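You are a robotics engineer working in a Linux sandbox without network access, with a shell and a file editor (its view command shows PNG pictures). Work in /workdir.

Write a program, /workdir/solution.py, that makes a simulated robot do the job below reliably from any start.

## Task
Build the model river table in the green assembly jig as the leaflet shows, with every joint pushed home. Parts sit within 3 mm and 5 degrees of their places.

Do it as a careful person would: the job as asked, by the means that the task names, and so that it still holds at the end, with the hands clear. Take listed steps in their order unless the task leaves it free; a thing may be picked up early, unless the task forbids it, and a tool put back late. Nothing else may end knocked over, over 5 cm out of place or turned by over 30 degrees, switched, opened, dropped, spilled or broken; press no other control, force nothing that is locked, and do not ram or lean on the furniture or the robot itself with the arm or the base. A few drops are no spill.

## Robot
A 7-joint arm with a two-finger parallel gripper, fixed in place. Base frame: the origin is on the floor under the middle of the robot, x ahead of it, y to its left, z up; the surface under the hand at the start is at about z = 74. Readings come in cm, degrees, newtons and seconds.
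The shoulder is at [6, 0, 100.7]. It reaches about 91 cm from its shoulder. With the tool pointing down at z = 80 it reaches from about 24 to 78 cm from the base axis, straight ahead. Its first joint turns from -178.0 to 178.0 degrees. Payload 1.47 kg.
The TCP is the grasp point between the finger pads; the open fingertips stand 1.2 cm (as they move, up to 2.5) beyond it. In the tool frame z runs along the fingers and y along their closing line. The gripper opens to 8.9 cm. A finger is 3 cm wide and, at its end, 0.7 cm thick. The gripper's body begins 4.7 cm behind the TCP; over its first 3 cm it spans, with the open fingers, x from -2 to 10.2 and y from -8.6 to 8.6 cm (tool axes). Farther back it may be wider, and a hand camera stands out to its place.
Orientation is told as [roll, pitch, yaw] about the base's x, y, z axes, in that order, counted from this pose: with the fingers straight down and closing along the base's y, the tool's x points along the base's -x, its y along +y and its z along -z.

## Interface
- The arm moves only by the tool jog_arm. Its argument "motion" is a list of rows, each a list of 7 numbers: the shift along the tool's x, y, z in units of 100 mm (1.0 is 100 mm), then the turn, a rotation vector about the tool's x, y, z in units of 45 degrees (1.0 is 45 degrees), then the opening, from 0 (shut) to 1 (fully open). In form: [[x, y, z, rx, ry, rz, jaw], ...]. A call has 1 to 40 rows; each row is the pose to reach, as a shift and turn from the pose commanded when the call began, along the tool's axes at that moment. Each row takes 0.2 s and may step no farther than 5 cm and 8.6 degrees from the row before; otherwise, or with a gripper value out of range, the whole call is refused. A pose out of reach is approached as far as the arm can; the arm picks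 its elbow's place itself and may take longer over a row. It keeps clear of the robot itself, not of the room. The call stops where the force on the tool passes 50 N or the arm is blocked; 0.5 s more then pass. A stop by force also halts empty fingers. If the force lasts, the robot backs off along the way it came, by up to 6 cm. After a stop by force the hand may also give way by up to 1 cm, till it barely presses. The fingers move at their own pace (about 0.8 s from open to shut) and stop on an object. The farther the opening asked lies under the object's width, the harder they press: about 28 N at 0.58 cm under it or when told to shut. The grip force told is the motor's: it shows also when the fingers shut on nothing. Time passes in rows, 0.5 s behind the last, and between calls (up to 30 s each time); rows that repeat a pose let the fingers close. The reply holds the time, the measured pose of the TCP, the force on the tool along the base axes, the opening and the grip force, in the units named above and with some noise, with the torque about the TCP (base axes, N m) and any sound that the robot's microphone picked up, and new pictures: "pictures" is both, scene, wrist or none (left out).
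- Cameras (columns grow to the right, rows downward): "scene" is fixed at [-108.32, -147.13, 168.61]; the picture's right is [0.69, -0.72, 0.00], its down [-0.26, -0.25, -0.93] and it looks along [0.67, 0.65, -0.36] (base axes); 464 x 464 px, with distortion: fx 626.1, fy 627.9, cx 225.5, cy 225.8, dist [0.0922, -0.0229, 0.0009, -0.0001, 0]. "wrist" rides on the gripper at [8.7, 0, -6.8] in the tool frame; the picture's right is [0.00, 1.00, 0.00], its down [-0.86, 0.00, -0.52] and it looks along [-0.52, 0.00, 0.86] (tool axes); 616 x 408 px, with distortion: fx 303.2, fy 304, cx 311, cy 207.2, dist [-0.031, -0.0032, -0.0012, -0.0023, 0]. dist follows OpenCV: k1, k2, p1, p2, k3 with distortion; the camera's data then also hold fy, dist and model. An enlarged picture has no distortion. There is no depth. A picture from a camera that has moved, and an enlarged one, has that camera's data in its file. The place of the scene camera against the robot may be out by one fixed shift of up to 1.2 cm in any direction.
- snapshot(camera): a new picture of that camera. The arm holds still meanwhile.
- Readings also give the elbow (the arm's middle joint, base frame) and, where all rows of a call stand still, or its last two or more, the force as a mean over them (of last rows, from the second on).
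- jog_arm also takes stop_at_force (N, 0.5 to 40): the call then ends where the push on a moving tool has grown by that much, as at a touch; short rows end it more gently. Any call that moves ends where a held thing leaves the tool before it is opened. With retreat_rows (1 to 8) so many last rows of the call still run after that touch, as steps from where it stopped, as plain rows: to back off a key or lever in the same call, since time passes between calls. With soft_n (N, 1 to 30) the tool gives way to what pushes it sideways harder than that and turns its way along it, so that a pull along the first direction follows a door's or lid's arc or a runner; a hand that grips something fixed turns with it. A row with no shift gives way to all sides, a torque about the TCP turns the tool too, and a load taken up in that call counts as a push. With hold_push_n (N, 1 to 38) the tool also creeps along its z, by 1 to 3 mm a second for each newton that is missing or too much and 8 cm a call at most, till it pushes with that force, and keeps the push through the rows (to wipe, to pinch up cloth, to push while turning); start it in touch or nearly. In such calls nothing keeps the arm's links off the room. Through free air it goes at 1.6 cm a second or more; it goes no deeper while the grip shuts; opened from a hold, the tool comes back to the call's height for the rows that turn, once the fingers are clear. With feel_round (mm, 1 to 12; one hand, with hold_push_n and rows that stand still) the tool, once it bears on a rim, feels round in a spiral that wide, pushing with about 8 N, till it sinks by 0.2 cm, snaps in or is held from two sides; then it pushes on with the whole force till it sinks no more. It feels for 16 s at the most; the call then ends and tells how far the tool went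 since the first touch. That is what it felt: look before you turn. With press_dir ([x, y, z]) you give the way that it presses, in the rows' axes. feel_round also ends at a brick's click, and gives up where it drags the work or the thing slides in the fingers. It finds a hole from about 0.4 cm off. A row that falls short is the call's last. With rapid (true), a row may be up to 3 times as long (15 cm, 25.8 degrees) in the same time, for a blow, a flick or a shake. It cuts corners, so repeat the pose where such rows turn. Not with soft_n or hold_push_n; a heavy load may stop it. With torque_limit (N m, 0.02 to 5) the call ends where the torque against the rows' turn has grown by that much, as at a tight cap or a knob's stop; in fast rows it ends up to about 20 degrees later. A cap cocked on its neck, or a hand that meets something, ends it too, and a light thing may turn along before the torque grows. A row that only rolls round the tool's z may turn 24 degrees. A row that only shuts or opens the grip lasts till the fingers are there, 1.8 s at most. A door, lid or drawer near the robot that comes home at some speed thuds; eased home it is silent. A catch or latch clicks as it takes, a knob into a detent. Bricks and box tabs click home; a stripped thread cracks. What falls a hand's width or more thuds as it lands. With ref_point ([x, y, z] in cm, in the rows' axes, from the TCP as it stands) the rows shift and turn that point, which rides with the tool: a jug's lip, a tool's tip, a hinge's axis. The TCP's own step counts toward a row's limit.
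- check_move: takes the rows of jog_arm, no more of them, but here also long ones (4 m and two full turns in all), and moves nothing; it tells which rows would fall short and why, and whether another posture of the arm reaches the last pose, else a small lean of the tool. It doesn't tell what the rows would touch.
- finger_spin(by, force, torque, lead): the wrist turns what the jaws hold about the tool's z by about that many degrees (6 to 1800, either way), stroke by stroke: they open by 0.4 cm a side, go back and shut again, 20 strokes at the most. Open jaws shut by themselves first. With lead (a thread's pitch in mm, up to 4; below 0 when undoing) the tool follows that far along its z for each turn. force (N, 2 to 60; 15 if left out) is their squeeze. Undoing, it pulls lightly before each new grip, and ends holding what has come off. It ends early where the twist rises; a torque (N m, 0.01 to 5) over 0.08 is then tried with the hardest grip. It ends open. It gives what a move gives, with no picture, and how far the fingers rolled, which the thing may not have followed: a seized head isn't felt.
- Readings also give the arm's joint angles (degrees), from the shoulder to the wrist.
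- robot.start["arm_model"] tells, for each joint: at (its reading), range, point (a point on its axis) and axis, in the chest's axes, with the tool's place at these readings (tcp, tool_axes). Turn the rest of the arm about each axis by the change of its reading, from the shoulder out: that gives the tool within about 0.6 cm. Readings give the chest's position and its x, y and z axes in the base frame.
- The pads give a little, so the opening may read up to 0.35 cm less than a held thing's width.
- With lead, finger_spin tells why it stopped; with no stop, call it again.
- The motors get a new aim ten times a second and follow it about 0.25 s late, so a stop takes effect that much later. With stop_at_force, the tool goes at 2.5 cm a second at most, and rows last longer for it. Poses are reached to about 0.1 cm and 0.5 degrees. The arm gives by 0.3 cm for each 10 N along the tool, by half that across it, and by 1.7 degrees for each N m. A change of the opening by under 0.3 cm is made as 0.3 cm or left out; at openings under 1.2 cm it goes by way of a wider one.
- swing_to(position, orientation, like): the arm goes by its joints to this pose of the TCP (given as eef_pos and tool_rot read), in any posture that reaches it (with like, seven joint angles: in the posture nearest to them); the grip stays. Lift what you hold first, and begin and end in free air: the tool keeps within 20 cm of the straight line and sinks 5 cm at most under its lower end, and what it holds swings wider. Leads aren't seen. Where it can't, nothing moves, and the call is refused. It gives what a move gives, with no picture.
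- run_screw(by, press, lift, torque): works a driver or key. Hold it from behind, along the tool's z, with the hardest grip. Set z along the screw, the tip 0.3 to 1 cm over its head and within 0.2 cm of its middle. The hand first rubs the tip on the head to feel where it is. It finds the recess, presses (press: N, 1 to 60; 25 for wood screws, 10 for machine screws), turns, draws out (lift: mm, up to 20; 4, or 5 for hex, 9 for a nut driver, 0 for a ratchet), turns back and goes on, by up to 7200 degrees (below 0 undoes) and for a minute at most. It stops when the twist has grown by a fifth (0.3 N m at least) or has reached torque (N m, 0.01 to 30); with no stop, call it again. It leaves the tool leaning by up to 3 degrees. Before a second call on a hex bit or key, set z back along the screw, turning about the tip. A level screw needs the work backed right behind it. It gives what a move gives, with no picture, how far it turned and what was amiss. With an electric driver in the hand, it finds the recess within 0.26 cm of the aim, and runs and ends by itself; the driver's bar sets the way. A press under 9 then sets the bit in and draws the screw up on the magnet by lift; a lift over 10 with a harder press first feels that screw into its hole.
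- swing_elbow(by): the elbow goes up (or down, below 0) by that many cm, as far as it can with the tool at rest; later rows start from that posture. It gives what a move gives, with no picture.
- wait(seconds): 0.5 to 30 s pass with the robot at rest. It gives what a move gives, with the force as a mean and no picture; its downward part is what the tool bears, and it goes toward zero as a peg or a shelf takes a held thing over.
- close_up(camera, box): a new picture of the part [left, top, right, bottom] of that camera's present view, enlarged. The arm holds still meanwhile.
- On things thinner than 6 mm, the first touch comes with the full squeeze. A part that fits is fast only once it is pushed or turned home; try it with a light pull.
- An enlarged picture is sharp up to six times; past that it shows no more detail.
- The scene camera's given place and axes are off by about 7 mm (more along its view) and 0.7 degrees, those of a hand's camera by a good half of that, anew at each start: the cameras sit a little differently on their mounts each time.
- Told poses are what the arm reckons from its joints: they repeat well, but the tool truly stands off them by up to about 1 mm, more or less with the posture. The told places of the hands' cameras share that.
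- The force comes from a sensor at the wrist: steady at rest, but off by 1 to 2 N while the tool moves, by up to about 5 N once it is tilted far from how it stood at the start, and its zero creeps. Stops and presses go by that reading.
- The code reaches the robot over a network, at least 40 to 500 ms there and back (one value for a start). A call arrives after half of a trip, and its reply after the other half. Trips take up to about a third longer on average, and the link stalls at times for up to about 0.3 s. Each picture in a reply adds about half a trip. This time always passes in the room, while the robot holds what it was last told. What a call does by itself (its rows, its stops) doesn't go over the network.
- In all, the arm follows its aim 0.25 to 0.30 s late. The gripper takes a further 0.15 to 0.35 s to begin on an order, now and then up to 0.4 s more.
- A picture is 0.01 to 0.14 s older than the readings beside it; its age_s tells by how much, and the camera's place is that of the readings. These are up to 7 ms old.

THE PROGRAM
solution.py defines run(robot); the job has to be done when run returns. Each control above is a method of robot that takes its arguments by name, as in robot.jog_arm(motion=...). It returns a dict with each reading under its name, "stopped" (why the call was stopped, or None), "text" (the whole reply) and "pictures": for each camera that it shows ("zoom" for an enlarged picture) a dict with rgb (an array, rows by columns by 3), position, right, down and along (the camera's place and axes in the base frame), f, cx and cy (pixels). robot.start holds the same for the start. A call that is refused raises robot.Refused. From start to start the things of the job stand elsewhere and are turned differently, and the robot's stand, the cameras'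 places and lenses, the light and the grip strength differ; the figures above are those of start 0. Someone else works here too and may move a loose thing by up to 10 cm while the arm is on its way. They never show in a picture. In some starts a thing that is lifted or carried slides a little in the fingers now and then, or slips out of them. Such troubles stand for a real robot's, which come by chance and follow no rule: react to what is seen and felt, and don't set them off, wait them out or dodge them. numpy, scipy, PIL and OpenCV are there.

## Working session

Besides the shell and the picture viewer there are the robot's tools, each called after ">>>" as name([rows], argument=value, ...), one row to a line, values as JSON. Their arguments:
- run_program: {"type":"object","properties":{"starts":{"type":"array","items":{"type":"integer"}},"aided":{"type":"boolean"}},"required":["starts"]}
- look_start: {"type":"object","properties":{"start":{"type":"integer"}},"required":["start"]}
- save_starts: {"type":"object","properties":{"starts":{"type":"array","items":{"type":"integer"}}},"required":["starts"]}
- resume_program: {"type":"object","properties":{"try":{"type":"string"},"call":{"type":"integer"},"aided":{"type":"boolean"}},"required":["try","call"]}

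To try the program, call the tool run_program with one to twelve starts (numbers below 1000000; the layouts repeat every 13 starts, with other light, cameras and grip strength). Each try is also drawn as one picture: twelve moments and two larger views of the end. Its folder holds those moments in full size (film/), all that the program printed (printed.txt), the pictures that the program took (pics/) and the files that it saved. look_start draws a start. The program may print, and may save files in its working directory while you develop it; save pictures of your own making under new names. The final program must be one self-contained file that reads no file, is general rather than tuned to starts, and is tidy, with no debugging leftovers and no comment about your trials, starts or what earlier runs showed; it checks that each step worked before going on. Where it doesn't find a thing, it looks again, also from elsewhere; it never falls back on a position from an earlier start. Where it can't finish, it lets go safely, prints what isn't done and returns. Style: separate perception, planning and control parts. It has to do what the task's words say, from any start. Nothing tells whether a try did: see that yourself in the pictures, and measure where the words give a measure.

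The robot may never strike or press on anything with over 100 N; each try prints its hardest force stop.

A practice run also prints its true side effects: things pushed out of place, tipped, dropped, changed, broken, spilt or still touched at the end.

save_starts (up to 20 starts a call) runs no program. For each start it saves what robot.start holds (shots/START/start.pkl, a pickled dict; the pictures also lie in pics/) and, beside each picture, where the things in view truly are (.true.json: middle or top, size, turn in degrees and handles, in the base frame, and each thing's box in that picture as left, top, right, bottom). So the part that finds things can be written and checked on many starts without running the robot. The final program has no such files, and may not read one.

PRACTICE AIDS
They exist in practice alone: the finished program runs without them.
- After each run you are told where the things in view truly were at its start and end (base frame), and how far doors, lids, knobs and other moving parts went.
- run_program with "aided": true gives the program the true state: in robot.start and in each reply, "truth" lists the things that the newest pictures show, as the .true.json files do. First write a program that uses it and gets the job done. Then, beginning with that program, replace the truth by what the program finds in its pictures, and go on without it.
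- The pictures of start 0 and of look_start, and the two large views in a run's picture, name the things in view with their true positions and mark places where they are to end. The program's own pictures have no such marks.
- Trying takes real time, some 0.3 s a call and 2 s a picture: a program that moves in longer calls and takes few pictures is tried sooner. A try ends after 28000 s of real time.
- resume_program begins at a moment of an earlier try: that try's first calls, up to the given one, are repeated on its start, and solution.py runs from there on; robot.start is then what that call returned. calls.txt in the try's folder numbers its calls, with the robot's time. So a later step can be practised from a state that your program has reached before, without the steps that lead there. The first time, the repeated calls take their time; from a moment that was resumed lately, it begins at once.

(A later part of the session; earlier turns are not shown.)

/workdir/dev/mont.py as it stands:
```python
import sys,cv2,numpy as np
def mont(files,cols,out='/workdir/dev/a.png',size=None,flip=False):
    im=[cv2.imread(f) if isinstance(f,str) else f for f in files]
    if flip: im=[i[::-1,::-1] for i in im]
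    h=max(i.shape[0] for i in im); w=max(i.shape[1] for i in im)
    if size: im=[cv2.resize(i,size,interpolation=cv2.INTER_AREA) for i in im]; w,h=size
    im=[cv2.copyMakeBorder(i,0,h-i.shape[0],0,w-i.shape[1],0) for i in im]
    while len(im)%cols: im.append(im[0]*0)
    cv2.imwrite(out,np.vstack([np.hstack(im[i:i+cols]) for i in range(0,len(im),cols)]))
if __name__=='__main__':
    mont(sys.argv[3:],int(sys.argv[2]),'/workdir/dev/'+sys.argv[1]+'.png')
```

View /workdir/dev/b.png

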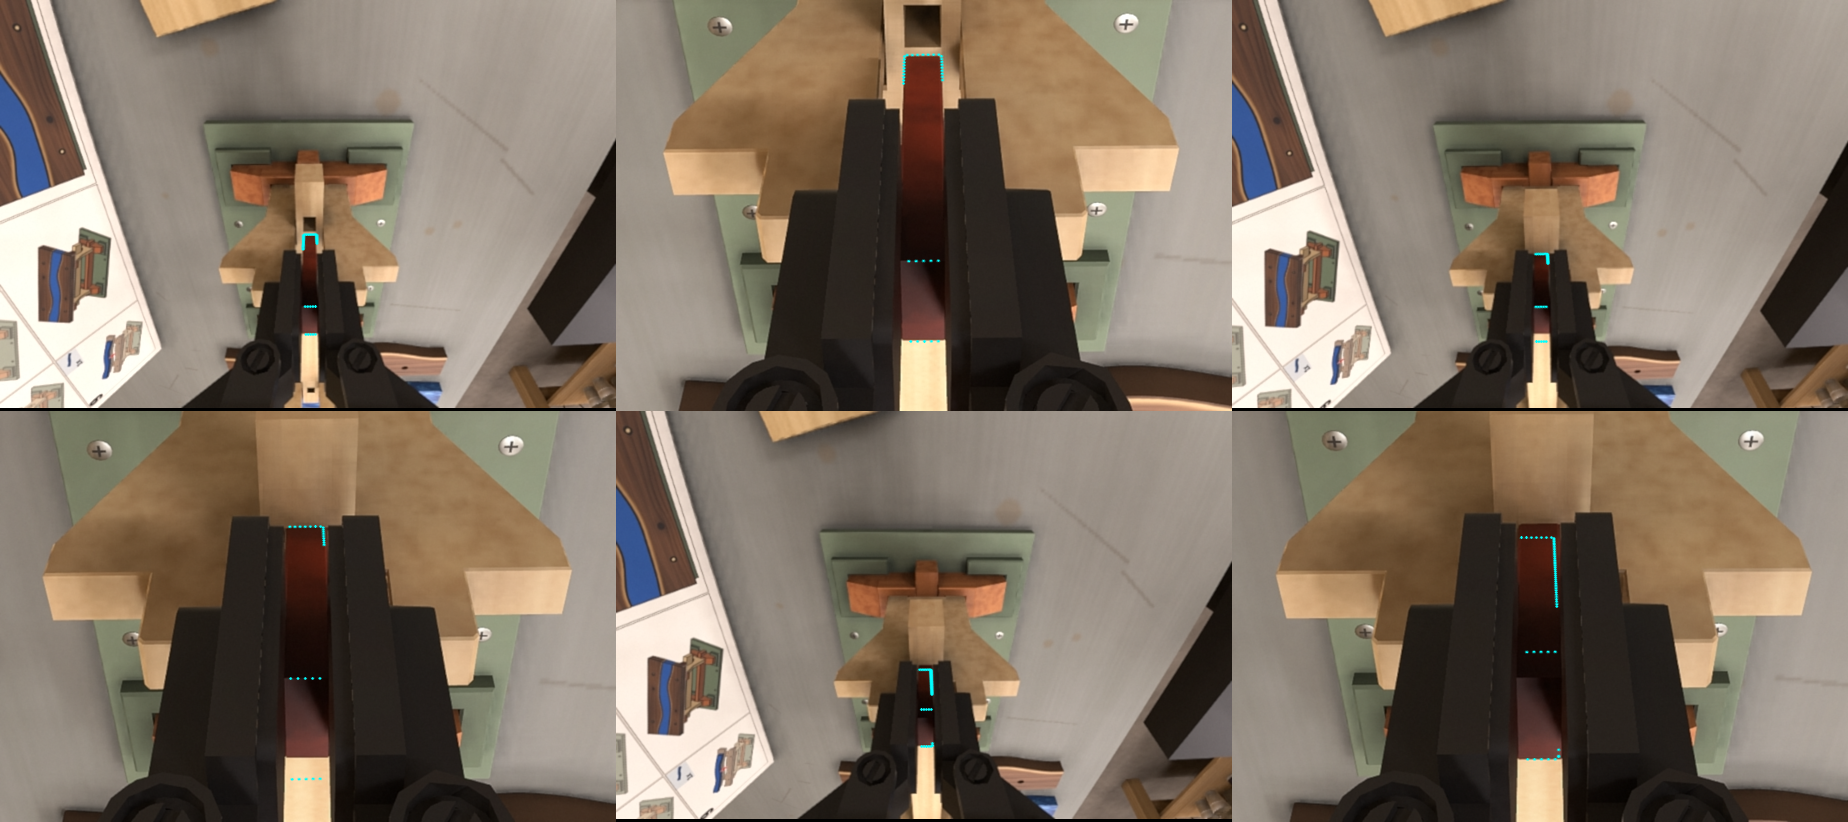

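View /workdir/dev/a.png

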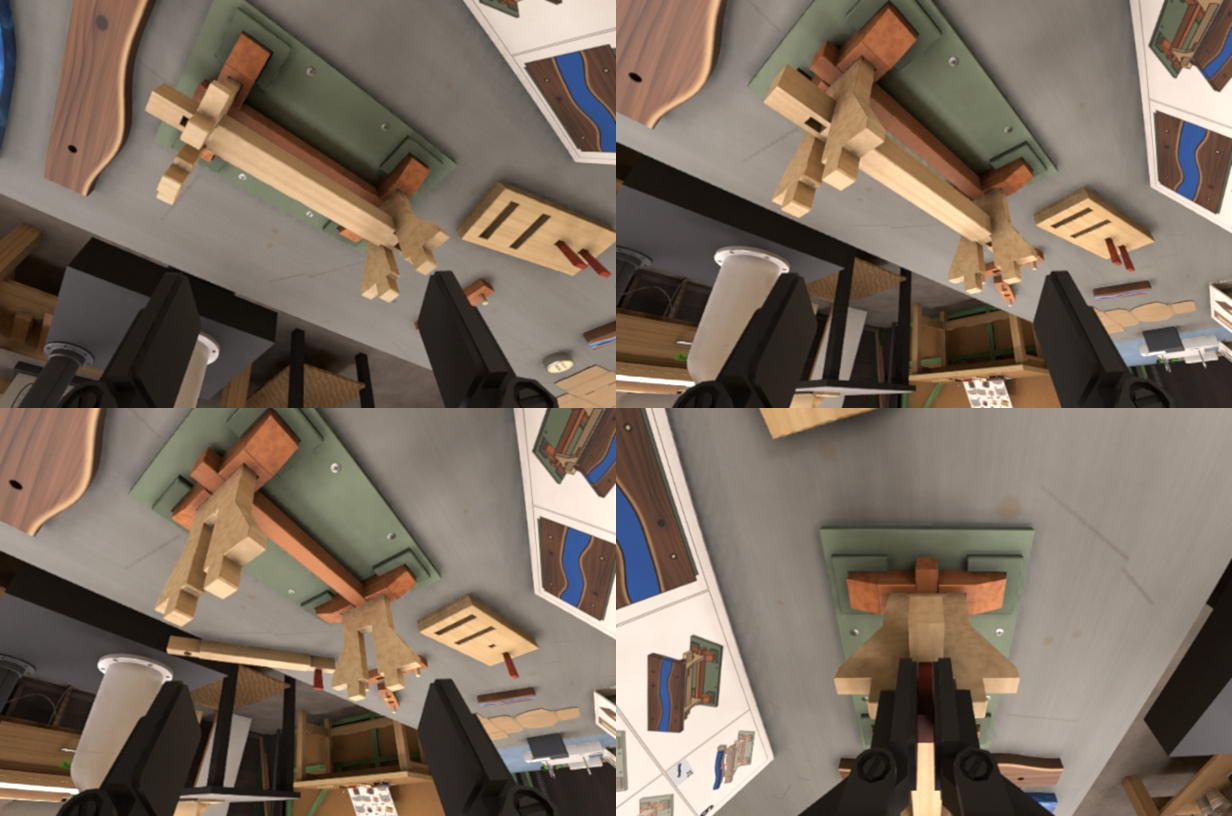

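```bash
cd /workdir; cat src/30_locate.py; sed -n 60,141p src/10_models.py
```

```text
# Leeways: how far a pose may be off along and about x, y and z; for a held part in the tool's axes.
ON_BENCH = (1.0, 1.0, 0.08, 0.1, 0.1, 6.0)
UNCALIBRATED = (1.0, 1.0, 0.3, 0.3, 0.3, 5.0)
IN_SLOT = (0.5, 0.5, 0.05, 2.0, 2.0, 3.0)
IN_PLACE = (0.15, 0.15, 0.15, 1.5, 1.5, 1.5)
ASKEW = (0.5, 0.5, 0.5, 5.0, 5.0, 4.0)
FIRM_IN_HAND = (0.06, 0.06, 0.04, 0.3, 0.2, 1.0)
SUNK_IN_HAND = (0.06, 0.06, 0.6, 0.3, 0.2, 1.0)
LOOSE_IN_HAND = (0.5, 0.1, 0.5, 0.5, 5.0, 1.5)
ANYHOW = (0.7, 0.7, 0.7, 12.0, 12.0, 12.0)


@dataclass(eq=False)
class Thing:
    kind: Kind
    pose: np.ndarray
    step: "Step" = None         # once it is fitted: its step of the leaflet,
    seat: np.ndarray = None     # and the pose that the leaflet gives it
    lost: bool = False          # it has left the pose and has to be looked for
    moves: int = 0              # how often it has been put somewhere else on the bench
    misses: tuple = ()          # the fingertips' poses at which the hand failed to take it

    @property
    def boxes(self):
        return self.kind.shape.boxes.at(self.pose)

    @property
    def middle(self):
        return carry(self.pose, self.kind.shape.centre)


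def occluding(others, thing):
    """The shapes and poses of those near enough to hide some of the thing."""
    return [(other.kind.shape, other.pose) for other in others if other is not thing and other.boxes.gap_to(thing.boxes, 12) < 12]


def refit(thing, shots, others, leeway, reach, about=None, guess=None):
    """Fits a thing first in the wide pictures, then in the enlarged ones."""
    shape, occluders, guess = thing.kind.shape, occluding(others, thing), thing.pose if guess is None else guess
    wide, enlarged = ([shot for shot in shots if shot.enlarged is which] for which in (False, True))
    rough = fit_pose(shape, guess, wide, leeway, reach, occluders, about)
    fine = fit_pose(shape, guess, enlarged, leeway, 0.2, occluders, about, rough.pose)
    return fine if fine.seen > 0.3 * rough.seen else rough


def clearly_better(fit, other):
    return other.support < 0.8 * fit.support or other.weakest < 0.65 * fit.weakest or (fit.sound and not other.sound)


def fit_held(thing, tool, shots, others, least, likely):
    """A held part's pose: where it was in the fingers, unless the pictures show that it has sunk or swung.

    A right pose should have the support `least`; failing that, the `likely` poses are tried too.
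    """
    about = invert(thing.pose) @ tool
    best = refit(thing, shots, others, FIRM_IN_HAND, 0.2, about)
    if thing.kind is WEDGE and best.support > least and best.weakest > 0.42:
        return best             # seen from one side only, so small a part would also fit a little nearer, on its bevels
    for leeway, reach in ((SUNK_IN_HAND, 0.8), (LOOSE_IN_HAND, 0.2), (LOOSE_IN_HAND, 0.6)):
        fit = refit(thing, shots, others, leeway, reach, about, best.pose)
        best = fit if clearly_better(fit, best) else best
    if best.support < max(least, 0.55) or not best.sound:
        guesses = [tool @ shift(z=sunk) @ turn(y=swung) @ invert(about)
                   for sunk in (0, 0.7, 1.4, 2.1) for swung in (0, -5, 5, -11, 11, -20, 20, -30, 30)]
        fits = [refit(thing, shots, others, LOOSE_IN_HAND, 0.6, about, guess) for guess in guesses + likely]
        fit = max(fits, key=lambda fit: fit.support + fit.weakest)
        best = fit if clearly_better(fit, best) else best
    return best


def fit_in_place(thing, shots, others):
    """A fitted part's pose: where it was left, unless the pictures show it higher up or askew."""
    best = refit(thing, shots, others, IN_PLACE, 0.5)
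    if best.support > 0.75:
        return best
    guesses = [shift(z=height) @ thing.seat for height in np.arange(0, thing.step.entry + 0.5, 0.6)]
    fit = best_first([refit(thing, shots, others, ASKEW, 0.7, guess=guess) for guess in guesses])[0]
    return fit if clearly_better(fit, best) and fit.support * fit.seen > 0.8 * best.support * best.seen else best


def on_bench(kind, attitude, point):
    """The pose in which a thing has this attitude and rests on the bench with its middle over the point."""
    corners, middle = carry(attitude, kind.shape.vertices), carry(attitude, kind.shape.centre)
    return shift(*(point[:2] - middle[:2]), BENCH - corners[:, 2].min()) @ attitude


def squared(kind, pose, distance, angle):
    """The pose flat on the bench that lies within this distance and angle of the given one, or None."""
    up = max(-kind.shape.bases @ pose[:3, :3].T, key=lambda normal: normal[2])
    tilt, middle = np.degrees(np.arccos(min(1.0, up[2]))), carry(pose, kind.shape.centre)
    flat = on_bench(kind, turn(*unit(np.cross(up, (0, 0, 1))) * tilt) @ pose, middle)
    return flat if tilt < angle and abs(carry(flat, kind.shape.centre)[2] - middle[2]) < distance else None


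def fit_flat(thing, pose, shots, others, reach):
    """Fits a thing that rests on the bench, on the same face as in the pose."""
    return refit(thing, shots, others, ON_BENCH, reach, invert(pose) @ shift(*carry(pose, thing.kind.shape.centre)), pose)


def fit_loose(thing, shots, others):
    """A loose thing's pose, near the one it was last seen in."""
    flat = squared(thing.kind, thing.pose, 0.45, max(2.5, 40 / thing.kind.shape.size.max()))
    if flat is not None:
        best = fit_flat(thing, flat, shots, others, 0.9)
    else:
        best = refit(thing, shots, others, IN_SLOT if thing.kind in (LEG, WEDGE) and thing.pose[2, 2] > 0.99 else IN_PLACE, 0.9)
    if best.sound and best.support > 0.7:
        return best
    fit = refit(thing, shots, others, ASKEW, 0.9)
    return fit if clearly_better(fit, best) else best


def alike(kind, first, second, distance, angle):
    middle = shift(*kind.shape.centre)
    return any(np.less(difference(first @ middle, second @ turn(z=half) @ middle), (distance, angle)).all() for half in (0, 180)[:1 + kind.symmetric])


def fit_anyhow(thing, poses, places, shots, others):
    """Fits of a part from the poses, and from each of the different good places as it is and laid flat; the best first."""
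    kind, flats, askew = thing.kind, [], []
    for score, pose in places:
        if score > 0.7 * places[0][0]:
            for guesses, guess in ((flats, squared(kind, pose, 1.0, 40)), (askew, pose)):
                if guess is not None and not any(alike(kind, guess, other, 1.0, 18) for other in guesses):
                    guesses.append(guess)
    fits = [fit_loose(Thing(kind, pose), shots, others) for pose in poses]
    fits += [fit_flat(Thing(kind, guess), guess, shots, others, 0.9) for guess in flats[:8]]
    fits += [refit(Thing(kind, guess), shots, others, ANYHOW, 0.9) for guess in askew[:20]]
    return best_first([fit for fit in fits if carry(fit.pose, kind.shape.vertices)[:, 2].min() > BENCH - 0.3])


def best_first(fits):
    """Fits by their support; one that hides most of the part behind other things proves little."""
    most = max((fit.seen for fit in fits), default=0.0)
    return sorted(fits, key=lambda fit: -fit.support * min(fit.seen, 0.4 * most))


def identify(plan, wanted, known, calibrated):
    """Finds up to the wanted number of each kind on the bench, apart from the known things."""
    leeway, least, candidates = (ON_BENCH, 0.52, []) if calibrated else (UNCALIBRATED, 0.3, [])
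    for kind, count in wanted.items():
        for score, pose in plan.matches(kind, known, 3 * count + 6 * (kind.material == "cherry")):
            shots = nearest_shots(plan.shots, pose[:3, 3], 3)
            fit = max((fit_pose(kind.shape, guess, shots, leeway, 0.9) for guess in turned_about(kind, pose)), key=lambda fit: fit.support)
            level = shift(*fit.pose[:2, 3], pose[2, 3]) @ turn(z=heading(fit.pose[:3, 0]))
            candidates.append((score * fit.support, fit, Thing(kind, level)))
    found = []
    for merit, fit, thing in sorted(candidates, key=lambda candidate: -candidate[0]):
        missing = wanted[thing.kind] - sum(other.kind is thing.kind for other in found)
        free = all(thing.boxes.gap_to(other.boxes) > -0.7 for other in known + found)
        if merit > 0.15 and fit.support > least and missing and free:
            log("identified", thing.kind.name, thing.middle, merit, fit.support, fit.weakest)
            found.append(thing)
    return found


def turned_about(kind, pose):
    """The pose and, for a thing whose ends differ, the one with the ends swapped."""
    middle = shift(*kind.shape.centre)
    return [pose] if kind.symmetric else [pose, pose @ middle @ turn(z=180) @ invert(middle)]


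def find_leaflet(plan, jig):
    """The leaflet stands behind the jig; its lower edge is where white paper meets the bench."""
    layer = plan.layer("paper", BENCH)
    half, best = int(26 / plan.CELL), (0.0, None)
    behind = carry(invert(jig), np.dstack([plan.grid, np.zeros(layer.shape)]))
    allowed = (behind[..., 1] > 6) & (behind[..., 1] < 35) & (np.abs(behind[..., 0]) < 30)
    for angle in heading(jig[:3, 0]) + np.arange(-30, 31, 2):
        def patch(*corners):
            mask = plan.outline([carry(turn(z=angle), box_corners(*corners))], half)
            return mask / mask.sum()
        kernel = (patch((-21, 0, 0), (21, 1.5, 0)) - 0.8 * patch((-21, -2, 0), (21, -0.3, 0))
                  - 0.1 * (patch((-24, 0, 0), (-21.5, 1.5, 0)) + patch((21.5, 0, 0), (24, 1.5, 0))))
        score = cv2.filter2D(layer, -1, kernel) * allowed
        cell = np.unravel_index(score.argmax(), score.shape)
        if score[cell] > best[0]:
            best = (score[cell], shift(*plan.grid[cell], BENCH) @ turn(z=angle))
    return [Thing(LEAFLET, best[1])] if best[0] > 0.2 else []


def find_clutter(plan, things):
    """Small boxes over whatever is neither bare bench nor one of the things."""
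    grid = plan.grid[::4, ::4]
    points = np.c_[grid.reshape(-1, 2), np.full(grid[..., 0].size, BENCH)]
    known = Boxes.joined(thing.boxes for thing in things).grown(1.0)
    bare, looks = np.zeros(len(points)), np.zeros(len(points))
    for shot in plan.shots:
        seen = shot.sees(points)
        seen[seen] = ~known.hide(shot.eye, points[seen])
        bare[seen] += sample(likeness(shot, "bench", plan.tint), shot.project(points[seen])[0])
        looks[seen] += 1
    odd = ndimage.binary_opening((bare < 0.3 * looks).reshape(grid.shape[:2]), np.ones((2, 2)))
    return Boxes.spanning([[point - (0.6, 0.6, 0), point + (0.6, 0.6, 2)] for point in points[odd.ravel()]])


HOLDER_SLOTS = [(LEG, -7.5, 90), (LEG, -2.5, 90), (WEDGE, 2.8, 0), (WEDGE, 7.2, 0)]


def slotted(holder):
    return [Thing(kind, holder.pose @ shift(x, 0, 0.8) @ turn(z=angle)) for kind, x, angle in HOLDER_SLOTS]


def holder_contents(shots, holder, tint):
    """The legs and wedges that stand in the slotted block; the red wedges tell its two ends apart."""
    def redness(pose):
        tops = carry(pose, [(x, 0, z) for kind, x, _ in HOLDER_SLOTS if kind is WEDGE for z in (3.0, 4.0, 5.0)])
        return sum(sample(likeness(shot, "padauk", tint), shot.project(tops)[0][None]).sum()
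                   for shot in nearest_shots(shots, holder.middle, 3))
    holder.pose = max(holder.pose, holder.pose @ turn(z=180), key=redness)
    return slotted(holder)


def screw_cross(shot, expected, tint):
    """The pixel at the middle of the cross in the screw head near the expected point, or None."""
    pixel, depth = shot.project(expected)
    radius = 0.35 * shot.focal[0] / depth
    colours = shot.colours()
    metal = ndimage.binary_fill_holes(colours[..., 0] - tint[0] > -0.05)
    labels, _ = ndimage.label(ndimage.binary_opening(metal, iterations=max(1, int(0.15 * radius))))
    areas = np.bincount(labels.ravel()) / (np.pi * radius ** 2)
    heads = [labels == label for label in np.nonzero((areas > 0.4) & (areas < 1.8))[0] if label]
    heads = [head for head in heads if np.linalg.norm(ndimage.center_of_mass(head)[::-1] - pixel) < 4 * radius]
    if len(heads) != 1:
        return None
    brush = cv2.getStructuringElement(cv2.MORPH_ELLIPSE, (int(0.6 * radius) | 1,) * 2)
    grooves = cv2.morphologyEx(colours[..., 2], cv2.MORPH_BLACKHAT, brush)
    grooves *= ndimage.binary_erosion(heads[0], iterations=max(1, int(0.15 * radius)))
    if grooves.max() < 0.3:
        return None
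    return np.array(ndimage.center_of_mass(np.clip((grooves / grooves.max() - 0.3) / 0.3, 0, 1))[::-1])


def calibrate(views, jig):
    """The error of the camera's mount and the jig's pose; each view is a list of (shot, screw, pixel) sightings.

    The told pose of each view is allowed a small error of its own.
    """
    def misses(unknowns):
        mount_error, screws = pose_of(unknowns[0]), carry(jig @ pose_of(unknowns[1]), JIG_SCREWS)
        errors = []
        for view, slip in zip(views, unknowns[2:]):
            for shot, screw, pixel in view:
                local = carry(invert(shot.tool @ pose_of(slip) @ invert(shot.tool) @ shot.told @ mount_error), screws[screw])
                errors.append(local[:2] - local[2] * (pixel - shot.middle) / shot.focal)
        return np.array(errors)
    leeway = np.array([(0.4,) * 6, (2, 2, 0.15, 0.1, 0.1, 5)] + [(0.025, 0.025, 0.025, 0.03, 0.03, 0.03)] * len(views))
    scaled = np.zeros(leeway.size)
    for scale in (20, 3):
        scaled = least_squares(lambda x: np.r_[misses(x.reshape(-1, 6) * leeway).ravel() / 0.007, x], scaled, loss="cauchy", f_scale=scale).x
    unknowns = scaled.reshape(-1, 6) * leeway
    log("slips", unknowns[2:].std(0) * 10)
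    return pose_of(unknowns[0]), jig @ pose_of(unknowns[1]), np.linalg.norm(misses(unknowns), axis=1)


        return points[keep][distinct], tangents[keep][distinct]

    def filling(self, count, random):
        """Points spread through the solid."""
        points = self.centre + self.size * random.uniform(-0.5, 0.5, (8 * count, 3))
        return points[np.any([(points @ planes[:, :3].T + planes[:, 3] < 0).all(1) for planes in self.planes], axis=0)][:count]

    def hide(self, eye, points):
        """Which of the points the solid hides from the eye; both in the shape's own frame."""
        hidden = np.zeros(len(points), bool)
        rays = eye - points
        least = 0.012 / np.linalg.norm(rays, axis=1)
        for planes in self.planes:
            rate = rays @ planes[:, :3].T + 1e-12
            when = -(points @ planes[:, :3].T + planes[:, 3] + 1e-3) / rate
            enter = np.where(rate < 0, when, 0.0).max(1)
            leave = np.where(rate > 0, when, 1.0).min(1)
            hidden |= leave - np.maximum(enter, 0.0) > least
        return hidden


def strip(left, right, low, high, left_top=None, right_top=None, chamfer=0.0):
    """Convex pieces between two lines in plan; the top lines, if given, make a chamfer."""
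    levels = [(left, low), (right, low), (left, high - chamfer), (right, high - chamfer),
              (left if left_top is None else left_top, high), (right if right_top is None else right_top, high)]
    return [np.array([[*line[k], z] for line, z in levels for k in (i, i + 1)]) for i in range(len(left) - 1)]


def rectangle(x0, x1, half, inset=0.0):
    x0, x1, half = x0 + inset, x1 - inset, half - inset
    return [(x0, -half), (x1, -half), (x1, half), (x0, half), (x0, -half)]


def block(x0, x1, half, low, high, chamfer=0.0):
    levels = ((0.0, low), (0.0, high - chamfer), (chamfer, high))
    return [np.array([[x, y, z] for inset, z in levels for x, y in rectangle(x0, x1, half, inset)])]


def frame(outer, hole, low, high, chamfer=0.0, open_end=False):
    """A block with a rectangular hole; an open end, towards -x, is left without a chamfer."""
    top = rectangle(outer[0] - chamfer * open_end, *outer[1:], chamfer)
    return strip(rectangle(*outer), rectangle(*hole), low, high, top, rectangle(*hole, -chamfer), chamfer)


def plate(profile, half):
    return [np.array([[x, y, z] for x, z in profile for y in (-half, half)])]


def peg(x, radius, low, high):
    angles = np.linspace(0, 2 * np.pi, 24, endpoint=False)
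    return [np.array([[x + radius * np.cos(a), radius * np.sin(a), z] for a in angles for z in (low, high)])]


def mirrored(pieces, axis=0):
    flip = np.where(np.arange(3) == axis, -1, 1)
    return list(pieces) + [np.array(piece) * flip for piece in pieces]


TRESTLE = 9.5                   # from the jig's middle to each foot, leg and bearer
MORTISE = (1.37, 2.83, 0.63)
DOWEL = 5.2
JIG_PLATE = 0.9
JIG_SCREWS = np.array([[x, y, 0.05] for x in (-4.5, 4.5) for y in (-6.6, 6.6)])
RIVER_BANK = CubicSpline(np.arange(-15, 15.1, 1.5),
                         [2.74, 2.70, 2.40, 1.93, 1.47, 1.12, 0.99, 1.11, 1.43, 1.82, 2.17,
                          2.40, 2.49, 2.46, 2.39, 2.30, 2.19, 2.07, 1.91, 1.68, 1.40])
BANK_STEPS = np.linspace(-15, 15, 41)
BANK_SPANS = np.linspace(-15, 15, 21)


def foot_shape():
    half = (plate([(3.6, 1.2), (6, 1.2), (6, 1.6), (3.6, 2.54)], 1.3)
            + frame((0.83, 3.6, 1.3), MORTISE, 1.2, 2.6, 0.06))
    return Shape(block(-6, 6, 1.3, 0, 1.2) + mirrored(half),
                 [[(-6, -1.3, 0), (6, 1.3, 1.6)], [(-4.8, -1.3, 1.6), (4.8, 1.3, 2.6)]])


def rail_shape():
    pieces = block(-12, 12, 0.8, 0.7, 2.05, 0.04) + block(-8.15, 8.15, 0.8, 0, 0.7)
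    return Shape(pieces + mirrored(block(10.85, 12, 0.8, 0, 0.7)), [[(-12, -0.8, 0), (12, 0.8, 2.05)]])
```

```bash
cd /workdir; cat src/75_scout.py; sed -n 120,198p src/20_vision.py
```

```text
class Scout:
    """Takes the camera to where it can see things, and keeps the world's record of them true."""
    ON_THE_BENCH = {FOOT: 2, RAIL: 1, STRETCHER: 1, BEARER: 2, WALNUT: 2, RIVER: 1, HOLDER: 1}
    SAFE_HEIGHT = BENCH + 39

    def __init__(self, hand):
        self.hand, self.arm, self.eye, self.planner, self.world = hand, hand.arm, hand.eye, hand.planner, hand.world

    def overviews(self, azimuths, radius=55):
        """Pictures from high above the bench, in those of these directions from the shoulder that the arm can take."""
        arm = self.arm
        for azimuth in azimuths:
            point = carry(shift(*arm.kinematics.shoulder[:2], BENCH) @ turn(z=azimuth), (radius, -10, 0))
            goal = view_pose(point, 51, azimuth - 90, 15)
            if self.visit(goal) if arm.aim[2, 3] < self.SAFE_HEIGHT - 0.5 else arm.swing(goal):
                yield self.eye.look()

    def sweep(self, radius, offsets):
        return list(self.overviews(self.arm.kinematics.polar(self.world.jig.pose)[1] + np.array(offsets), radius))

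    def find_jig(self):
        start = self.arm.kinematics.polar(self.arm.aim)[1]
        for shot in self.overviews(start + np.array([0, 25, -25, 50, -50, 75, -75, 100, -100])):
            if found := identify(PlanView([shot], self.eye.tint, shot.eye, 45), {JIG: 1}, [], calibrated=False):
                return found[0]
        raise Trouble("the jig is nowhere to be seen")

    def survey(self):
        """Finds the jig, the leaflet and the parts, and measures how the camera sits on the hand."""
        arm, world, eye = self.arm, self.world, self.eye
        arm.set_opening(FULL_GAP)
        self.hand.line(shift(z=max(0, self.SAFE_HEIGHT - arm.aim[2, 3])) @ arm.aim, 3.0)
        jig = world.jig = self.find_jig()
        plan = PlanView(self.sweep(55, range(-54, 73, 18)), eye.tint, jig.middle, 72)
        jig.pose = (identify(plan, {JIG: 1}, [], calibrated=False) or [jig])[0].pose
        jig.pose = max(jig.pose, jig.pose @ turn(z=180), key=lambda pose: pose[:2, 1] @ jig.middle[:2])
        self.take_stock(plan, calibrated=False)
        self.calibrate()
        for shot in plan.shots:
            shot.pose = shot.told @ eye.mount_error
        self.take_stock(plan, calibrated=True)
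        for radius in (53, 42):
            if self.missing():
                plan.shots += self.sweep(radius, range(-81, 100, 18))
                self.take_stock(plan, calibrated=True)
        if self.missing():
            raise Trouble("not found: " + ", ".join(kind.name for kind in self.missing()))
        world.clutter = find_clutter(plan, world.things)
        world.set_bounds()

    def missing(self):
        counts = {kind: count - len(self.world.loose(kind)) for kind, count in self.ON_THE_BENCH.items()}
        return {kind: count for kind, count in counts.items() if count}

    def take_stock(self, plan, calibrated):
        """Lists afresh what the pictures show round the jig."""
        world = self.world
        world.things = [world.jig] + find_leaflet(plan, world.jig.pose)
        while found := identify(plan, self.missing(), world.things, calibrated):
            world.things += found
        for holder in world.loose(HOLDER):
            world.things += holder_contents(plan.shots, holder, self.eye.tint)

    def calibrate(self):
        """Looks at the jig's four screws from all round, with the jig now to the left and now to the right."""
        jig, eye, views = self.world.jig, self.eye, []
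        azimuth, screws = self.arm.kinematics.polar(jig.pose)[1], carry(jig.pose, JIG_SCREWS)
        for turned, distance in ((0, 24), (27, 28), (-14, 22)):
            for yaw, pitch, ahead, aside in ((45, 0, 0, 10), (45, 15, -4, -10), (135, 22, 0, -10), (135, -10, 3, 10),
                                             (225, 22, -4, 10), (225, -10, 3, -10), (315, 0, 3, -10), (315, 15, 0, 10)):
                point = jig.pose[:3, 3] + carry(turn(z=azimuth + yaw + turned), (ahead, aside, 0))
                if self.visit(view_pose(point, distance, azimuth + yaw + turned, pitch)):
                    wide = eye.look()
                    shots = [(eye.enlarge(wide, wide.project(screws[screw])[0], 6), screw) for screw in np.nonzero(wide.sees(screws))[0]]
                    crosses = [(shot, screw, screw_cross(shot, screws[screw], eye.tint)) for shot, screw in shots]
                    views.append([cross for cross in crosses if cross[2] is not None])
            if sum(map(len, views)) >= 20:
                mount_error, pose, misses = calibrate(views, jig.pose)
                log("calibration", np.median(eye.mount_readings, axis=0), [len(view) for view in views], twist_of(mount_error), twist_of(pose), np.percentile(misses, [50, 80, 100]))
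                if (misses < 0.04).sum() >= 19:
                    eye.mount_error, jig.pose, jig.seat = mount_error, pose, pose
                    return
        raise Trouble("the camera could not be measured against the jig")

    def visit(self, pose):
        """Goes to a view pose, if there is room there and a way to it, and spreads the fingers so that they hide little."""
        arm, obstacles = self.arm, self.world.obstacles()
        if (pose is None or min(self.planner.room(pose, gap, obstacles) for gap in (arm.opening, FULL_GAP)) < 0.5
                or not self.planner.route(arm.aim, pose, arm.opening, obstacles)):
            return False
        self.hand.travel(pose)
        arm.set_opening(FULL_GAP)
        return True

    def sight(self, thing, grip):
        """Measures a loose part closely, from above the grip that is meant for it; in doubt also from elsewhere."""
        goal, others = thing.pose @ grip.tool, self.world.others(thing)
        poses = [self.planner.raised(backed(goal, back), goal[2, 3] + height) for back, height in ((4, 8), (8, 12), (12, 17))]
        if not (any(self.visit(raised[0]) for raised in poses if raised) or any(map(self.visit, self.planner.best_views(thing, 3)))):
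            raise Trouble(f"there is no view of the {thing.kind.name}")
        shots = self.eye.photograph([thing], others)
        fit = fit_loose(thing, shots, others)
        if fit.support > 0.3 and (fit.support < 0.55 or fit.weakest < 0.4):
            log("doubt", thing.kind.name, twist_of(invert(thing.pose) @ fit.pose), fit.support, fit.weakest)
            shots += self.photograph([thing], self.planner.best_views(thing, 2))
            fit = fit_loose(thing, shots, others)
        keep("sight", thing, self.world, shots, fit)
        log("sight", thing.kind.name, twist_of(invert(thing.pose) @ fit.pose), fit.support, fit.weakest)
        if not fit.sound:
            thing.lost = True
            raise Trouble(f"the {thing.kind.name} is not where it was")
        thing.pose = fit.pose

    def photograph(self, things, poses):
        return [shot for pose in poses if self.visit(pose) for shot in self.eye.photograph(things, self.world.others())]

    def inspect(self, things):
        """Measures fitted parts, a single one from two sides, several from four; in doubt it looks again."""
        world = self.world
        corners = np.concatenate([thing.boxes.corners() for thing in things])
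        middle, size = (corners.min(0) + corners.max(0)) / 2, np.ptp(corners, axis=0).max()
        outer = carry(invert(world.jig.pose), middle)[0]
        views = (((-40, -25), (35, -30), (145, -30), (220, -25)) if len(things) > 1 else ((225, -5), (140, -15)) if outer > 3
                 else ((-45, -5), (40, -15)) if outer < -3 else ((-55, -5), (235, -15)))
        shots = self.photograph(things, [self.planner.viewpoint(middle, 15 + 0.4 * size, pitch, heading(world.jig.pose[:3, 0]) + facing)
                                         for facing, pitch in views])
        if world.lean or (world.fitted(WALNUT) and not world.fitted(RIVER)):
            self.measure_lean(shots)
        fits = []
        for thing in things:
            fit, seen = fit_in_place(thing, shots, world.others(thing)), shots
            if not shows_home(fit, thing) or fit.spread[:3].max() > 0.06:
                log("doubt", thing.kind.name, twist_of(invert(thing.seat) @ fit.pose), fit.support, fit.weakest, fit.seen, fit.spread)
                seen = shots + self.photograph([thing], self.planner.best_views(thing, 2))
                fit = fit_in_place(thing, seen, world.others(thing))
            keep("inspect", thing, world, seen, fit)
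            log("inspect", thing.kind.name, twist_of(invert(world.jig.pose) @ fit.pose @ invert(thing.seat) @ world.jig.pose @ shift(*(thing.step.seat @ shift(*thing.kind.shape.centre))[:3, 3])) - np.r_[(thing.step.seat @ shift(*thing.kind.shape.centre))[:3, 3], 0, 0, 0], fit.support, fit.weakest, fit.seen, fit.spread[:3].max())
            thing.pose = fit.pose if fit.sound else thing.pose
            fits.append(fit)
        return fits

    def measure_lean(self, shots):
        """Finds from the bearers how far the trestle has tipped."""
        world, bearers, trials = self.world, self.world.fitted(BEARER), []
        for lean in (0, -2, 2, -4, 4):
            world.set_lean(lean)
            fits = [refit(bearer, shots, world.others(bearer), IN_PLACE, 0.4) for bearer in bearers]
            trials.append((sum(fit.support * fit.weakest for fit in fits), fits))
        fits = max(trials, key=lambda trial: trial[0])[1]
        rises = [np.sign(fit.pose[:3, 0] @ world.jig.pose[:3, 1]) * fit.pose[:3, 0] @ world.jig.pose[:3, 2] for fit in fits if fit.sound]
        world.set_lean(np.degrees(np.mean(rises)) if rises and len(world.fitted(WALNUT)) == 1 else 0.0)
        log("lean", world.lean, np.degrees(rises), np.array([trial[0] for trial in trials]))
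        for bearer, fit in zip(bearers, fits):
            bearer.pose = fit.pose if fit.sound else bearer.pose

    def search(self, thing):
        """Looks for a lost thing round where it was last, then over the whole bench."""
        world = self.world
        self.look_round(thing.middle)
        for radius in (55, 42):
            if not thing.lost:
                return
            shots = self.sweep(radius, range(-81, 100, 18))
            space = SpaceView(shots, self.eye.tint, thing.kind.material, world.others(thing), world.worth_searching, world.jig.middle, 72, 0.7)
            for _ in range(3):
                places = space.places(thing.kind.shape)
                if thing.lost and places and places[0][0] > 0.35:
                    point = carry(places[0][1], thing.kind.shape.centre)
                    log("overview", radius, places[0][0], point)
                    space.clear(point, 6)
                    self.look_round(point)
        if thing.lost:
            raise Trouble(f"the {thing.kind.name} is nowhere to be seen")

    def look_round(self, point):
        """Looks at a place from all sides, for whatever is lost."""
        point = np.r_[point[:2], BENCH + 2]
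        shots = [self.eye.look() for pose in self.planner.views_round(point, 6) if self.visit(pose)]
        self.check_loose(shots, point)
        for thing in sorted(self.world.things, key=lambda thing: thing.kind is not HOLDER):
            if thing.lost:
                self.recognise(thing, shots, point)

    def recognise(self, thing, shots, point):
        """If the pictures seem to show a lost thing near the point, it is measured from close by."""
        world, others = self.world, self.world.others(thing)
        places = SpaceView(shots, self.eye.tint, thing.kind.material, others, world.worth_searching, point, 25, 0.4).places(thing.kind.shape)
        fits = fit_anyhow(thing, world.likely_poses(thing), places, shots, others)
        keep("search", thing, world, shots, fits[0] if fits else Fit(thing.pose))
        log("search", thing.kind.name, len(shots), [round(place[0], 2) for place in places[:1]], np.array([fit.support for fit in fits[:8]]))
        if not fits or fits[0].support < 0.4:
            return
        found = Thing(thing.kind, fits[0].pose)
        world.things.append(found)
        try:
            shots = self.photograph([found], self.planner.best_views(found, 3))
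        finally:
            world.things.remove(found)
        fit = best_first([fit_loose(Thing(thing.kind, fit.pose), shots, others) for fit in fits[:6]])[0]
        keep("found", thing, world, shots, fit)
        log("found", twist_of(fit.pose @ shift(*thing.kind.shape.centre)), fit.pose[2, :3], fit.support, fit.weakest)
        if fit.sound and fit.weakest > 0.22:
            world.put(thing, fit.pose)

    def check_loose(self, shots, point):
        """Loose things near the point may have been knocked: those that the pictures don't show are lost."""
        for thing in self.world.others():
            if thing.seat is None and thing.kind is not LEAFLET and thing.boxes.gap_to(Boxes.spanning([[point, point]]), 18) < 18:
                fit = fit_loose(thing, shots, self.world.others(thing))
                log("loose", thing.kind.name, fit.support, fit.weakest, fit.seen, difference(fit.pose, thing.pose)[0])
                thing.lost = is_missing(fit)
                thing.pose = fit.pose if fit.sound else thing.pose


    support: float = 0.0        # the share of the visible edges that the pictures show
    weakest: float = 0.0        # the same for the edges that fix the pose's worst backed direction
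    seen: float = 0.0           # cm of visible edge
    spread: np.ndarray = None   # standard deviations of the six numbers of the pose

    @property
    def sound(self):
        return self.support > 0.45 and self.weakest > 0.16


def in_sight(eye, points, occluders):
    """Which of the points none of the (shape, pose) pairs hides from the eye."""
    visible = np.ones(len(points), bool)
    for shape, pose in occluders:
        back = invert(pose)
        visible[visible] = ~shape.hide(carry(back, eye), carry(back, points[visible]))
    return visible


def visible_edges(shape, pose, shot, occluders):
    points = carry(pose, shape.points)
    visible = shot.sees(points)
    visible[visible] = in_sight(shot.eye, points[visible], [(shape, pose)] + list(occluders))
    return visible


def align(matches, trust, prior, strayed, starts, widths):
    """The change of pose that lays most edge points on a step in the picture, and its certainty."""
    changes = np.array(starts)
    for width in widths:
        errors = matches.offsets - (changes @ matches.slopes.T)[..., None]
        likely = matches.strengths * np.exp(-0.5 * errors ** 2 / (width ** 2 + (0.6 * matches.pixel[:, None]) ** 2))
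        total = likely.sum(2) + 0.15
        normals = (matches.slopes.T * (trust * (1 - 0.15 / total))[:, None]) @ matches.slopes + prior
        pulls = (trust * (likely * errors).sum(2) / total) @ matches.slopes - (strayed + changes) @ prior
        changes = changes + np.linalg.solve(normals, pulls[..., None])[..., 0]
    merits = (np.log(total) @ (trust * (width ** 2 + (0.6 * matches.pixel) ** 2))
              - 0.5 * np.einsum("ki,ij,kj->k", strayed + changes, prior, strayed + changes))
    return changes[merits.argmax()], normals[merits.argmax()]


def fit_pose(shape, guess, shots, leeway, reach, occluders=(), about=None, start=None):
    """Lays the shape's edges on those of the pictures.

    `leeway` gives how far each of the six numbers of the pose may be off, in the frame `about`
    (by default at the shape's centre); `reach` how far an edge may lie from where the search starts.
    """
    about = shift(*shape.centre) if about is None else about
    pose, prior = guess if start is None else start, np.diag(1 / np.square(leeway))
    reaches = [reach]
    while reaches[-1] > 0.2:
        reaches.append(max(0.2, reaches[-1] / 2.5))
    for level in reaches + [0.08]:
        found = []
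        for shot in shots:
            visible = visible_edges(shape, pose, shot, occluders)
            if visible.sum() >= 8:
                found.append(match_edges(shape, pose, about, shot, visible, level))
        if not sum(len(matches.pixel) for matches in found):
            return Fit(guess, spread=np.array(leeway, float))
        matches = EdgeMatches(*(np.concatenate(column) for column in zip(*found)))
        strayed = twist_of(invert(guess @ about) @ pose @ about)
        trust = shape.spacing / (0.035 ** 2 + (0.6 * matches.pixel) ** 2)
        change, normal = align(matches, trust, prior, strayed, [np.zeros(6)], np.geomspace(0.6 * level, 0.15 * level, 12))
        if level == reaches[-1]:
            variances, directions = np.linalg.eigh(np.linalg.inv(matches.slopes.T @ matches.slopes / len(trust) / 0.04 ** 2 + prior))
            starts = change + RESTARTS @ (directions * np.sqrt(variances)).T
            change, normal = align(matches, trust, prior, strayed, starts, np.geomspace(0.03, 0.012, 8))
        pose = pose @ about @ pose_of(change) @ invert(about)
    close = np.abs(matches.offsets - (matches.slopes @ change)[:, None]) < np.maximum(0.03, 0.9 * matches.pixel[:, None])
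    shown = np.minimum((matches.strengths * close).max(1) / 0.4, 1)
    expected, confirmed = ((matches.slopes.T * (trust * weight)) @ matches.slopes + prior for weight in (1.0, shown))
    weakest = np.linalg.eigvals(np.linalg.solve(expected, confirmed)).real.min()
    return Fit(pose, shown.mean(), weakest, len(trust) * shape.spacing, np.sqrt(np.diag(np.linalg.inv(normal))))


RESTARTS = np.r_[np.zeros((1, 6)), 1.3 * np.eye(6), -1.3 * np.eye(6), 0.7 * np.random.default_rng(0).normal(size=(12, 6))]
```

```bash
cd /workdir/dev; cat lib.py | head -70; sed -n 90,133p ../runs/040_start52/log.txt | cut -c1-170; sed -n 366,401p ../runs/040_start52/log.txt | cut -c1-170
```

```text
import glob,sys,pickle,time
sys.path.insert(0,'/workdir/dev')
exec(''.join(open(f).read() for f in sorted(glob.glob('/workdir/src/[0-9]*.py'))+['/workdir/dev/x_state.py']))
from mont import mont
np.set_printoptions(precision=3,suppress=True,linewidth=160)
X11=pose_of([0.189,0.375,-0.101,0.3,-0.11,-0.222])
def pk(f): return list(pickle.load(open(f,'rb'))['pictures'].values())[0]
def LS(n,ids,run='007_start11'): return [Shot(pk(f'/workdir/runs/{run}/{n}_{i}.pkl'),X11,8.88) for i in ids]
def draw(shot,items,occ=(),sc=1):
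    im=np.ascontiguousarray(cv2.resize(shot.rgb[...,::-1],None,fx=sc,fy=sc,interpolation=cv2.INTER_CUBIC))
    for shape,pose in items:
        v=visible_edges(shape,pose,shot,occ)
        for p in shot.project(carry(pose,shape.points[v]))[0]:
            cv2.circle(im,tuple(int(round(x)) for x in ((p+.5)*sc-.5)*16),12,(255,255,0),-1,cv2.LINE_AA,4)
    return im
def edge_report(shape,pose,shots,occ=(),sym=True):
    rows={}
    for shot in shots:
        v=visible_edges(shape,pose,shot,occ)
        if v.sum()<8: continue
        m=match_edges(shape,pose,np.eye(4),shot,v,0.08)
        tan={tuple(p):t for p,t in zip(shape.points,shape.tangents)}
        for p,o,s,sl in zip(m.points,m.offsets,m.strengths,m.slopes):
            t=tan[tuple(p)]; ax=np.argmax(np.abs(t))
            if abs(t[ax])<0.999: key=('slant',)
            else: key=('xyz'[ax],)+tuple(np.round(np.abs(np.delete(p,ax)),2))
            k=np.argmin(np.abs(o)+10*(s<0.2))
            sg=np.sign(p+1e-9)
            if s[k]>0.2 and abs(o[k])<0.12: rows.setdefault(key,[]).append((*(sl[:3]*sg),o[k]))
    for k,r in sorted(rows.items(),key=str):
        r=np.array(r)
        if len(r)>6:
            d=np.linalg.solve(r[:,:3].T@r[:,:3]+0.03*len(r)*np.eye(3),r[:,:3].T@r[:,3])
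            print('   ',k[0],np.array(k[1:]),len(r),d, ' <<<' if np.abs(d).max()>0.015 else '')
def survey_shots(s,run='010',X=np.eye(4)):
    d=pickle.load(open(f'/workdir/runs/{run}_start{s}/survey.pkl','rb'))
    out=[]
    for r in d['views']:
        out.append(Shot(r['pictures']['wrist'],X,r['finger_gap']))
    th={}
    for r in [d['start']]+d['views']:
        for t in r['truth']: th[(t['name'],tuple(t['centre']))]=t
    return out,list(th.values())
KINDS = {k.name: k for k in (FOOT, RAIL, LEG, STRETCHER, WEDGE, BEARER, WALNUT, RIVER, JIG, HOLDER, LEAFLET)}
def load_world(s):
    w=World(); w.things=[Thing(KINDS[n],p) for n,p in pickle.load(open(f'/workdir/dev/world{s}.pkl','rb'))]
    for t in w.things:
        z={JIG:74.9,LEG:74.8,WEDGE:74.8}.get(t.kind,74)
        t.pose=shift(*t.pose[:2,3],z)@turn(z=heading(t.pose[:3,0]))
    w.jig=w.things[0]; w.jig.seat=w.jig.pose
    k=Kinematics(pickle.load(open(f'/workdir/shots/{s}/start.pkl','rb')))
    return w,Planner(k,w)
def load_keep(f):
    d=pickle.load(open(f,'rb')); shots=[]
    for p in d['shots']:
        s=Shot.__new__(Shot); s.__dict__.update(p); s.fingers=Boxes(**p['fingers']); s._blurred={}; shots.append(s)
    d['shots']=shots; d['kind']=KINDS[d['kind']]; d['others']=[Thing(KINDS[n],p,seat=q) for n,p,q in d['others']]
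    return d

NAMES={'table foot':FOOT,'table leg':LEG,'tusk wedge':WEDGE,'top bearer':BEARER,'walnut top half':WALNUT,'foot rail':RAIL,'slotted stretcher':STRETCHER,'resin river':RIVER,'slotted block':HOLDER}
def true_world(s):
    if s==12:
        import glob
        j=undump(sorted(glob.glob('/workdir/runs/029_start12/c*.pkl'))[0]); w=World(); w.things=[Thing(t.kind,t.pose) for t in j.world.things]; w.jig=w.things[0]; w.jig.seat=w.jig.pose; w.set_bounds()
        return w,Planner(j.planner.kinematics,w)
    w,pl=load_world(s); tr=survey_shots(s)[1]; ds=[]
    for t in w.things:
        c=[np.array(x['centre'][:2])-t.middle[:2] for x in tr if NAMES.get(x['name']) is t.kind]
        if c:
            d=min(c,key=np.linalg.norm); t.pose=shift(*d)@t.pose; ds.append(d)
Setback: the stretcher slipped out of the fingers.
[c367]
loose walnut half 0.71 0.6 570.5 0.22
[k23] search stretcher 6 [np.float32(0.94)] [0.83 0.83 0.83 0.83 0.82 0.82 0.82 0.82]
[k24] found [ 32.86   0.01  75.2  -81.36  43.99 -44.4 ] [-0.   -1.    0.01] 0.75 0.57
[c421]
[k25] inspect foot [ 0.06  0.04  0.02  0.03 -0.11 -0.05] 0.71 0.47 185.2 0.01
[k26] inspect foot [ 0.    0.02 -0.02 -0.04 -0.04 -0.02] 0.75 0.62 177.8 0.01
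[k27] inspect foot rail [ 0.04  0.06 -0.04  0.55 -0.07  0.08] 0.76 0.54 260.8 0.01
[k28] inspect leg [ 0.11  0.02  0.04 -0.01  0.23 -0.11] 0.62 0.54 271.8 0.01
[k29] inspect leg [-0.05 -0.03 -0.    0.09 -0.02 -0.37] 0.65 0.57 268.6 0.01
[c451]
==== relocate stretcher t 717.6
[k30] sight stretcher [ 0.    0.01  0.03 -0.57 -0.03 -0.02] 0.99 0.88
clasp 32.8 3.6 [ 0.37 -0.56 -0.74] [-0.92 -2.19  1.1 ]
at grip stretcher 32.8 3.6 True [-0.01  0.03 -0.02 -0.27 -0.1  -0.03] 0.88 0.19 [-0.04  0.13  0.03  0.09 -0.02 -1.03]
shut 2.2 2.2 23.9 [-0.1, 1.6, 1.0]
[k31] hold [ 0.02  0.03 -0.01 -0.02  0.08  0.08] 0.99 0.91
spot [ 32.57 -18.09  87.5  -25.94  87.26  25.94]
[k32] hold [ 0.    0.   -0.    0.    0.01 -0.  ] 0.97 0.95
stopped: stopped in row 12: the force on the tool changed by as much as was asked; the commanded pose now lies on the row's line, as far along as the tool got 0.21 0.15 [
[c487]
==== relocate stretcher t 776.6
[k33] sight stretcher [ 0.02 -0.05 -0.02  0.2   0.02  0.01] 0.94 0.59
clasp 3.2 3.8 [-0.56 -0.36 -0.74] [-1.18  0.    3.12]
at grip stretcher 3.2 3.8 True [-0.02  0.03  0.01 -0.06  0.02 -0.05] 0.75 0.58 [-0.01  0.04 -0.11  0.28 -0.64  0.06]
shut 2.39 2.4 23.4 [1.6, 0.2, -1.0]
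[k34] hold [-0.04  0.02 -0.08  0.02 -0.01 -0.25] 0.9 0.75
spot [  33.49  -14.99   74.     -0.     -0.   -101.74]
[k35] hold [-0.    0.   -0.   -0.02  0.04  0.08] 0.89 0.64
stopped: stopped in row 12: the force on the tool changed by as much as was asked; the commanded pose now lies on the row's line, as far along as the tool got 0.22 0.23 [
[c524]
==== step 5 stretcher t 836.6
[k36] sight stretcher [ 0.03 -0.03  0.    0.    0.   -0.25] 0.89 0.43
at grip stretcher 0.0 4.0 True [ 0.05 -0.02 -0.02  0.1  -0.2   0.  ] 0.83 0.41 [ 0.   -0.01 -0.1  -0.11  0.42 -0.07]
shut 2.39 2.4 24.0 [0.0, 0.6, 0.3]
[k37] hold [-0.02 -0.03  0.    0.03  0.03  0.02] 0.89 0.63
[k38] hold [ 0.01 -0.    0.    0.02  0.03  0.01] 0.88 0.63
hover (0, 0) [-0.04 -0.03  0.02  0.18  0.1  -0.19]
stopped: stopped in row 16: the force on the tool changed by as much as was asked; the commanded pose now lies on the row's line, as far along as the tool got 0.21 0.23 [
down 0.0 [ 0.01  0.02  0.2   0.18  0.   -0.14] [0.4, 0.8, -0.1]
spread [-0.12 -0.01  5.59  0.18  0.1  -0.01] [0.5, 0.5, -0.5]
[k39] inspect stretcher [-0.1  -0.05 -0.07 -0.88 -0.4   0.22] 0.75 0.52 204.0 0.02
[c581]
[k112] inspect leg [ 0.03 -0.04  0.    0.05 -0.02 -0.25] 0.66 0.58 271.8 0.01
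[c1413]
==== relocate stretcher t 2252.2
doubt stretcher [ 0.05  0.   -0.01  0.67  0.12 -0.  ] 0.93 0.37
[k113] sight stretcher [-0.04  0.    0.05  0.69  0.01  0.  ] 0.82 0.47
clasp 35.2 6.0 [ 0.1  -0.66 -0.74] [-0.85 -0.37 -0.99]
swing by [ 38.27   8.25 -43.3   -1.71 -23.44   7.67  18.76]
at grip stretcher 35.2 6.0 True [-0.03  0.02  0.03  0.08 -0.1   0.1 ] 0.89 0.32 [-0.03 -0.01  0.06 -0.1   0.92 -0.05]
shut 2.39 2.4 23.8 [-0.7, 0.6, 1.8]
[k114] hold [ 0.09 -0.02  0.   -0.03  0.15  0.14] 0.83 0.32
spot [ 43.64 -21.08  87.5  -75.1   65.34  75.1 ]
[k115] hold [-0.   -0.    0.01 -0.03 -0.01  0.  ] 0.84 0.67
stopped: stopped in row 12: the force on the tool changed by as much as was asked; the commanded pose now lies on the row's line, as far along as the tool got 0.25 0.3 [0
[c1466]
==== relocate stretcher t 2337.3
[k116] sight stretcher [ 0.05 -0.04  0.02 -0.59  0.    0.05] 0.84 0.47
clasp 2.8 3.8 [ 0.11 -0.74 -0.67] [-0.92  0.    3.19]
at grip stretcher 2.8 3.8 True [ 0.02 -0.01  0.01 -0.08  0.1  -0.01] 0.88 0.68 [-0.04  0.    0.01  0.09 -0.13  0.  ]
shut 2.39 2.4 24.1 [-0.2, 0.4, 0.1]
[k117] hold [-0.02 -0.01 -0.   -0.02  0.02 -0.06] 0.9 0.58
spot [ 38.49 -12.49  74.     0.     0.   -81.38]
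[k118] hold [ 0.12  0.    0.1  -0.05  0.45 -0.08] 0.96 0.74
stopped: stopped in row 11: the force on the tool changed by as much as was asked; the commanded pose now lies on the row's line, as far along as the tool got 0.63 0.61 [
[c1504]
==== step 5 stretcher t 2400.8
[k119] sight stretcher [ 0.12 -0.03  0.45 -1.17 -1.45 -0.12] 0.97 0.77
at grip stretcher 0.0 4.0 True [ 0.04 -0.06  0.   -0.17  0.15  0.01] 0.87 0.39 [ 0.02 -0.   -0.03 -0.37 -0.29 -0.1 ]
shut 2.39 2.4 23.7 [0.3, 0.4, -0.2]
[k120] hold [-0.01 -0.06  0.02  0.06  0.   -0.05] 0.96 0.9
[k121] hold [-0.   -0.    0.01  0.02  0.01  0.04] 0.92 0.85
hover (0, 0) [ 0.01  0.01 -0.    0.17  0.1   0.25]
stopped: stopped in row 16: the force on the tool changed by as much as was asked; the commanded pose now lies on the row's line, as far along as the tool got 0.27 0.32 [
down 0.05 [0.01 0.06 0.25 0.17 0.2  0.17] [-0.4, 0.3, -0.2]
spread [-0.06 -0.    5.62 -0.03  0.1   0.04] [-0.1, -0.6, 1.9]
[k122] inspect stretcher [-0.   -0.07 -0.08 -1.24 -0.28  0.22] 0.93 0.39 195.8 0.03
[c1560]
```

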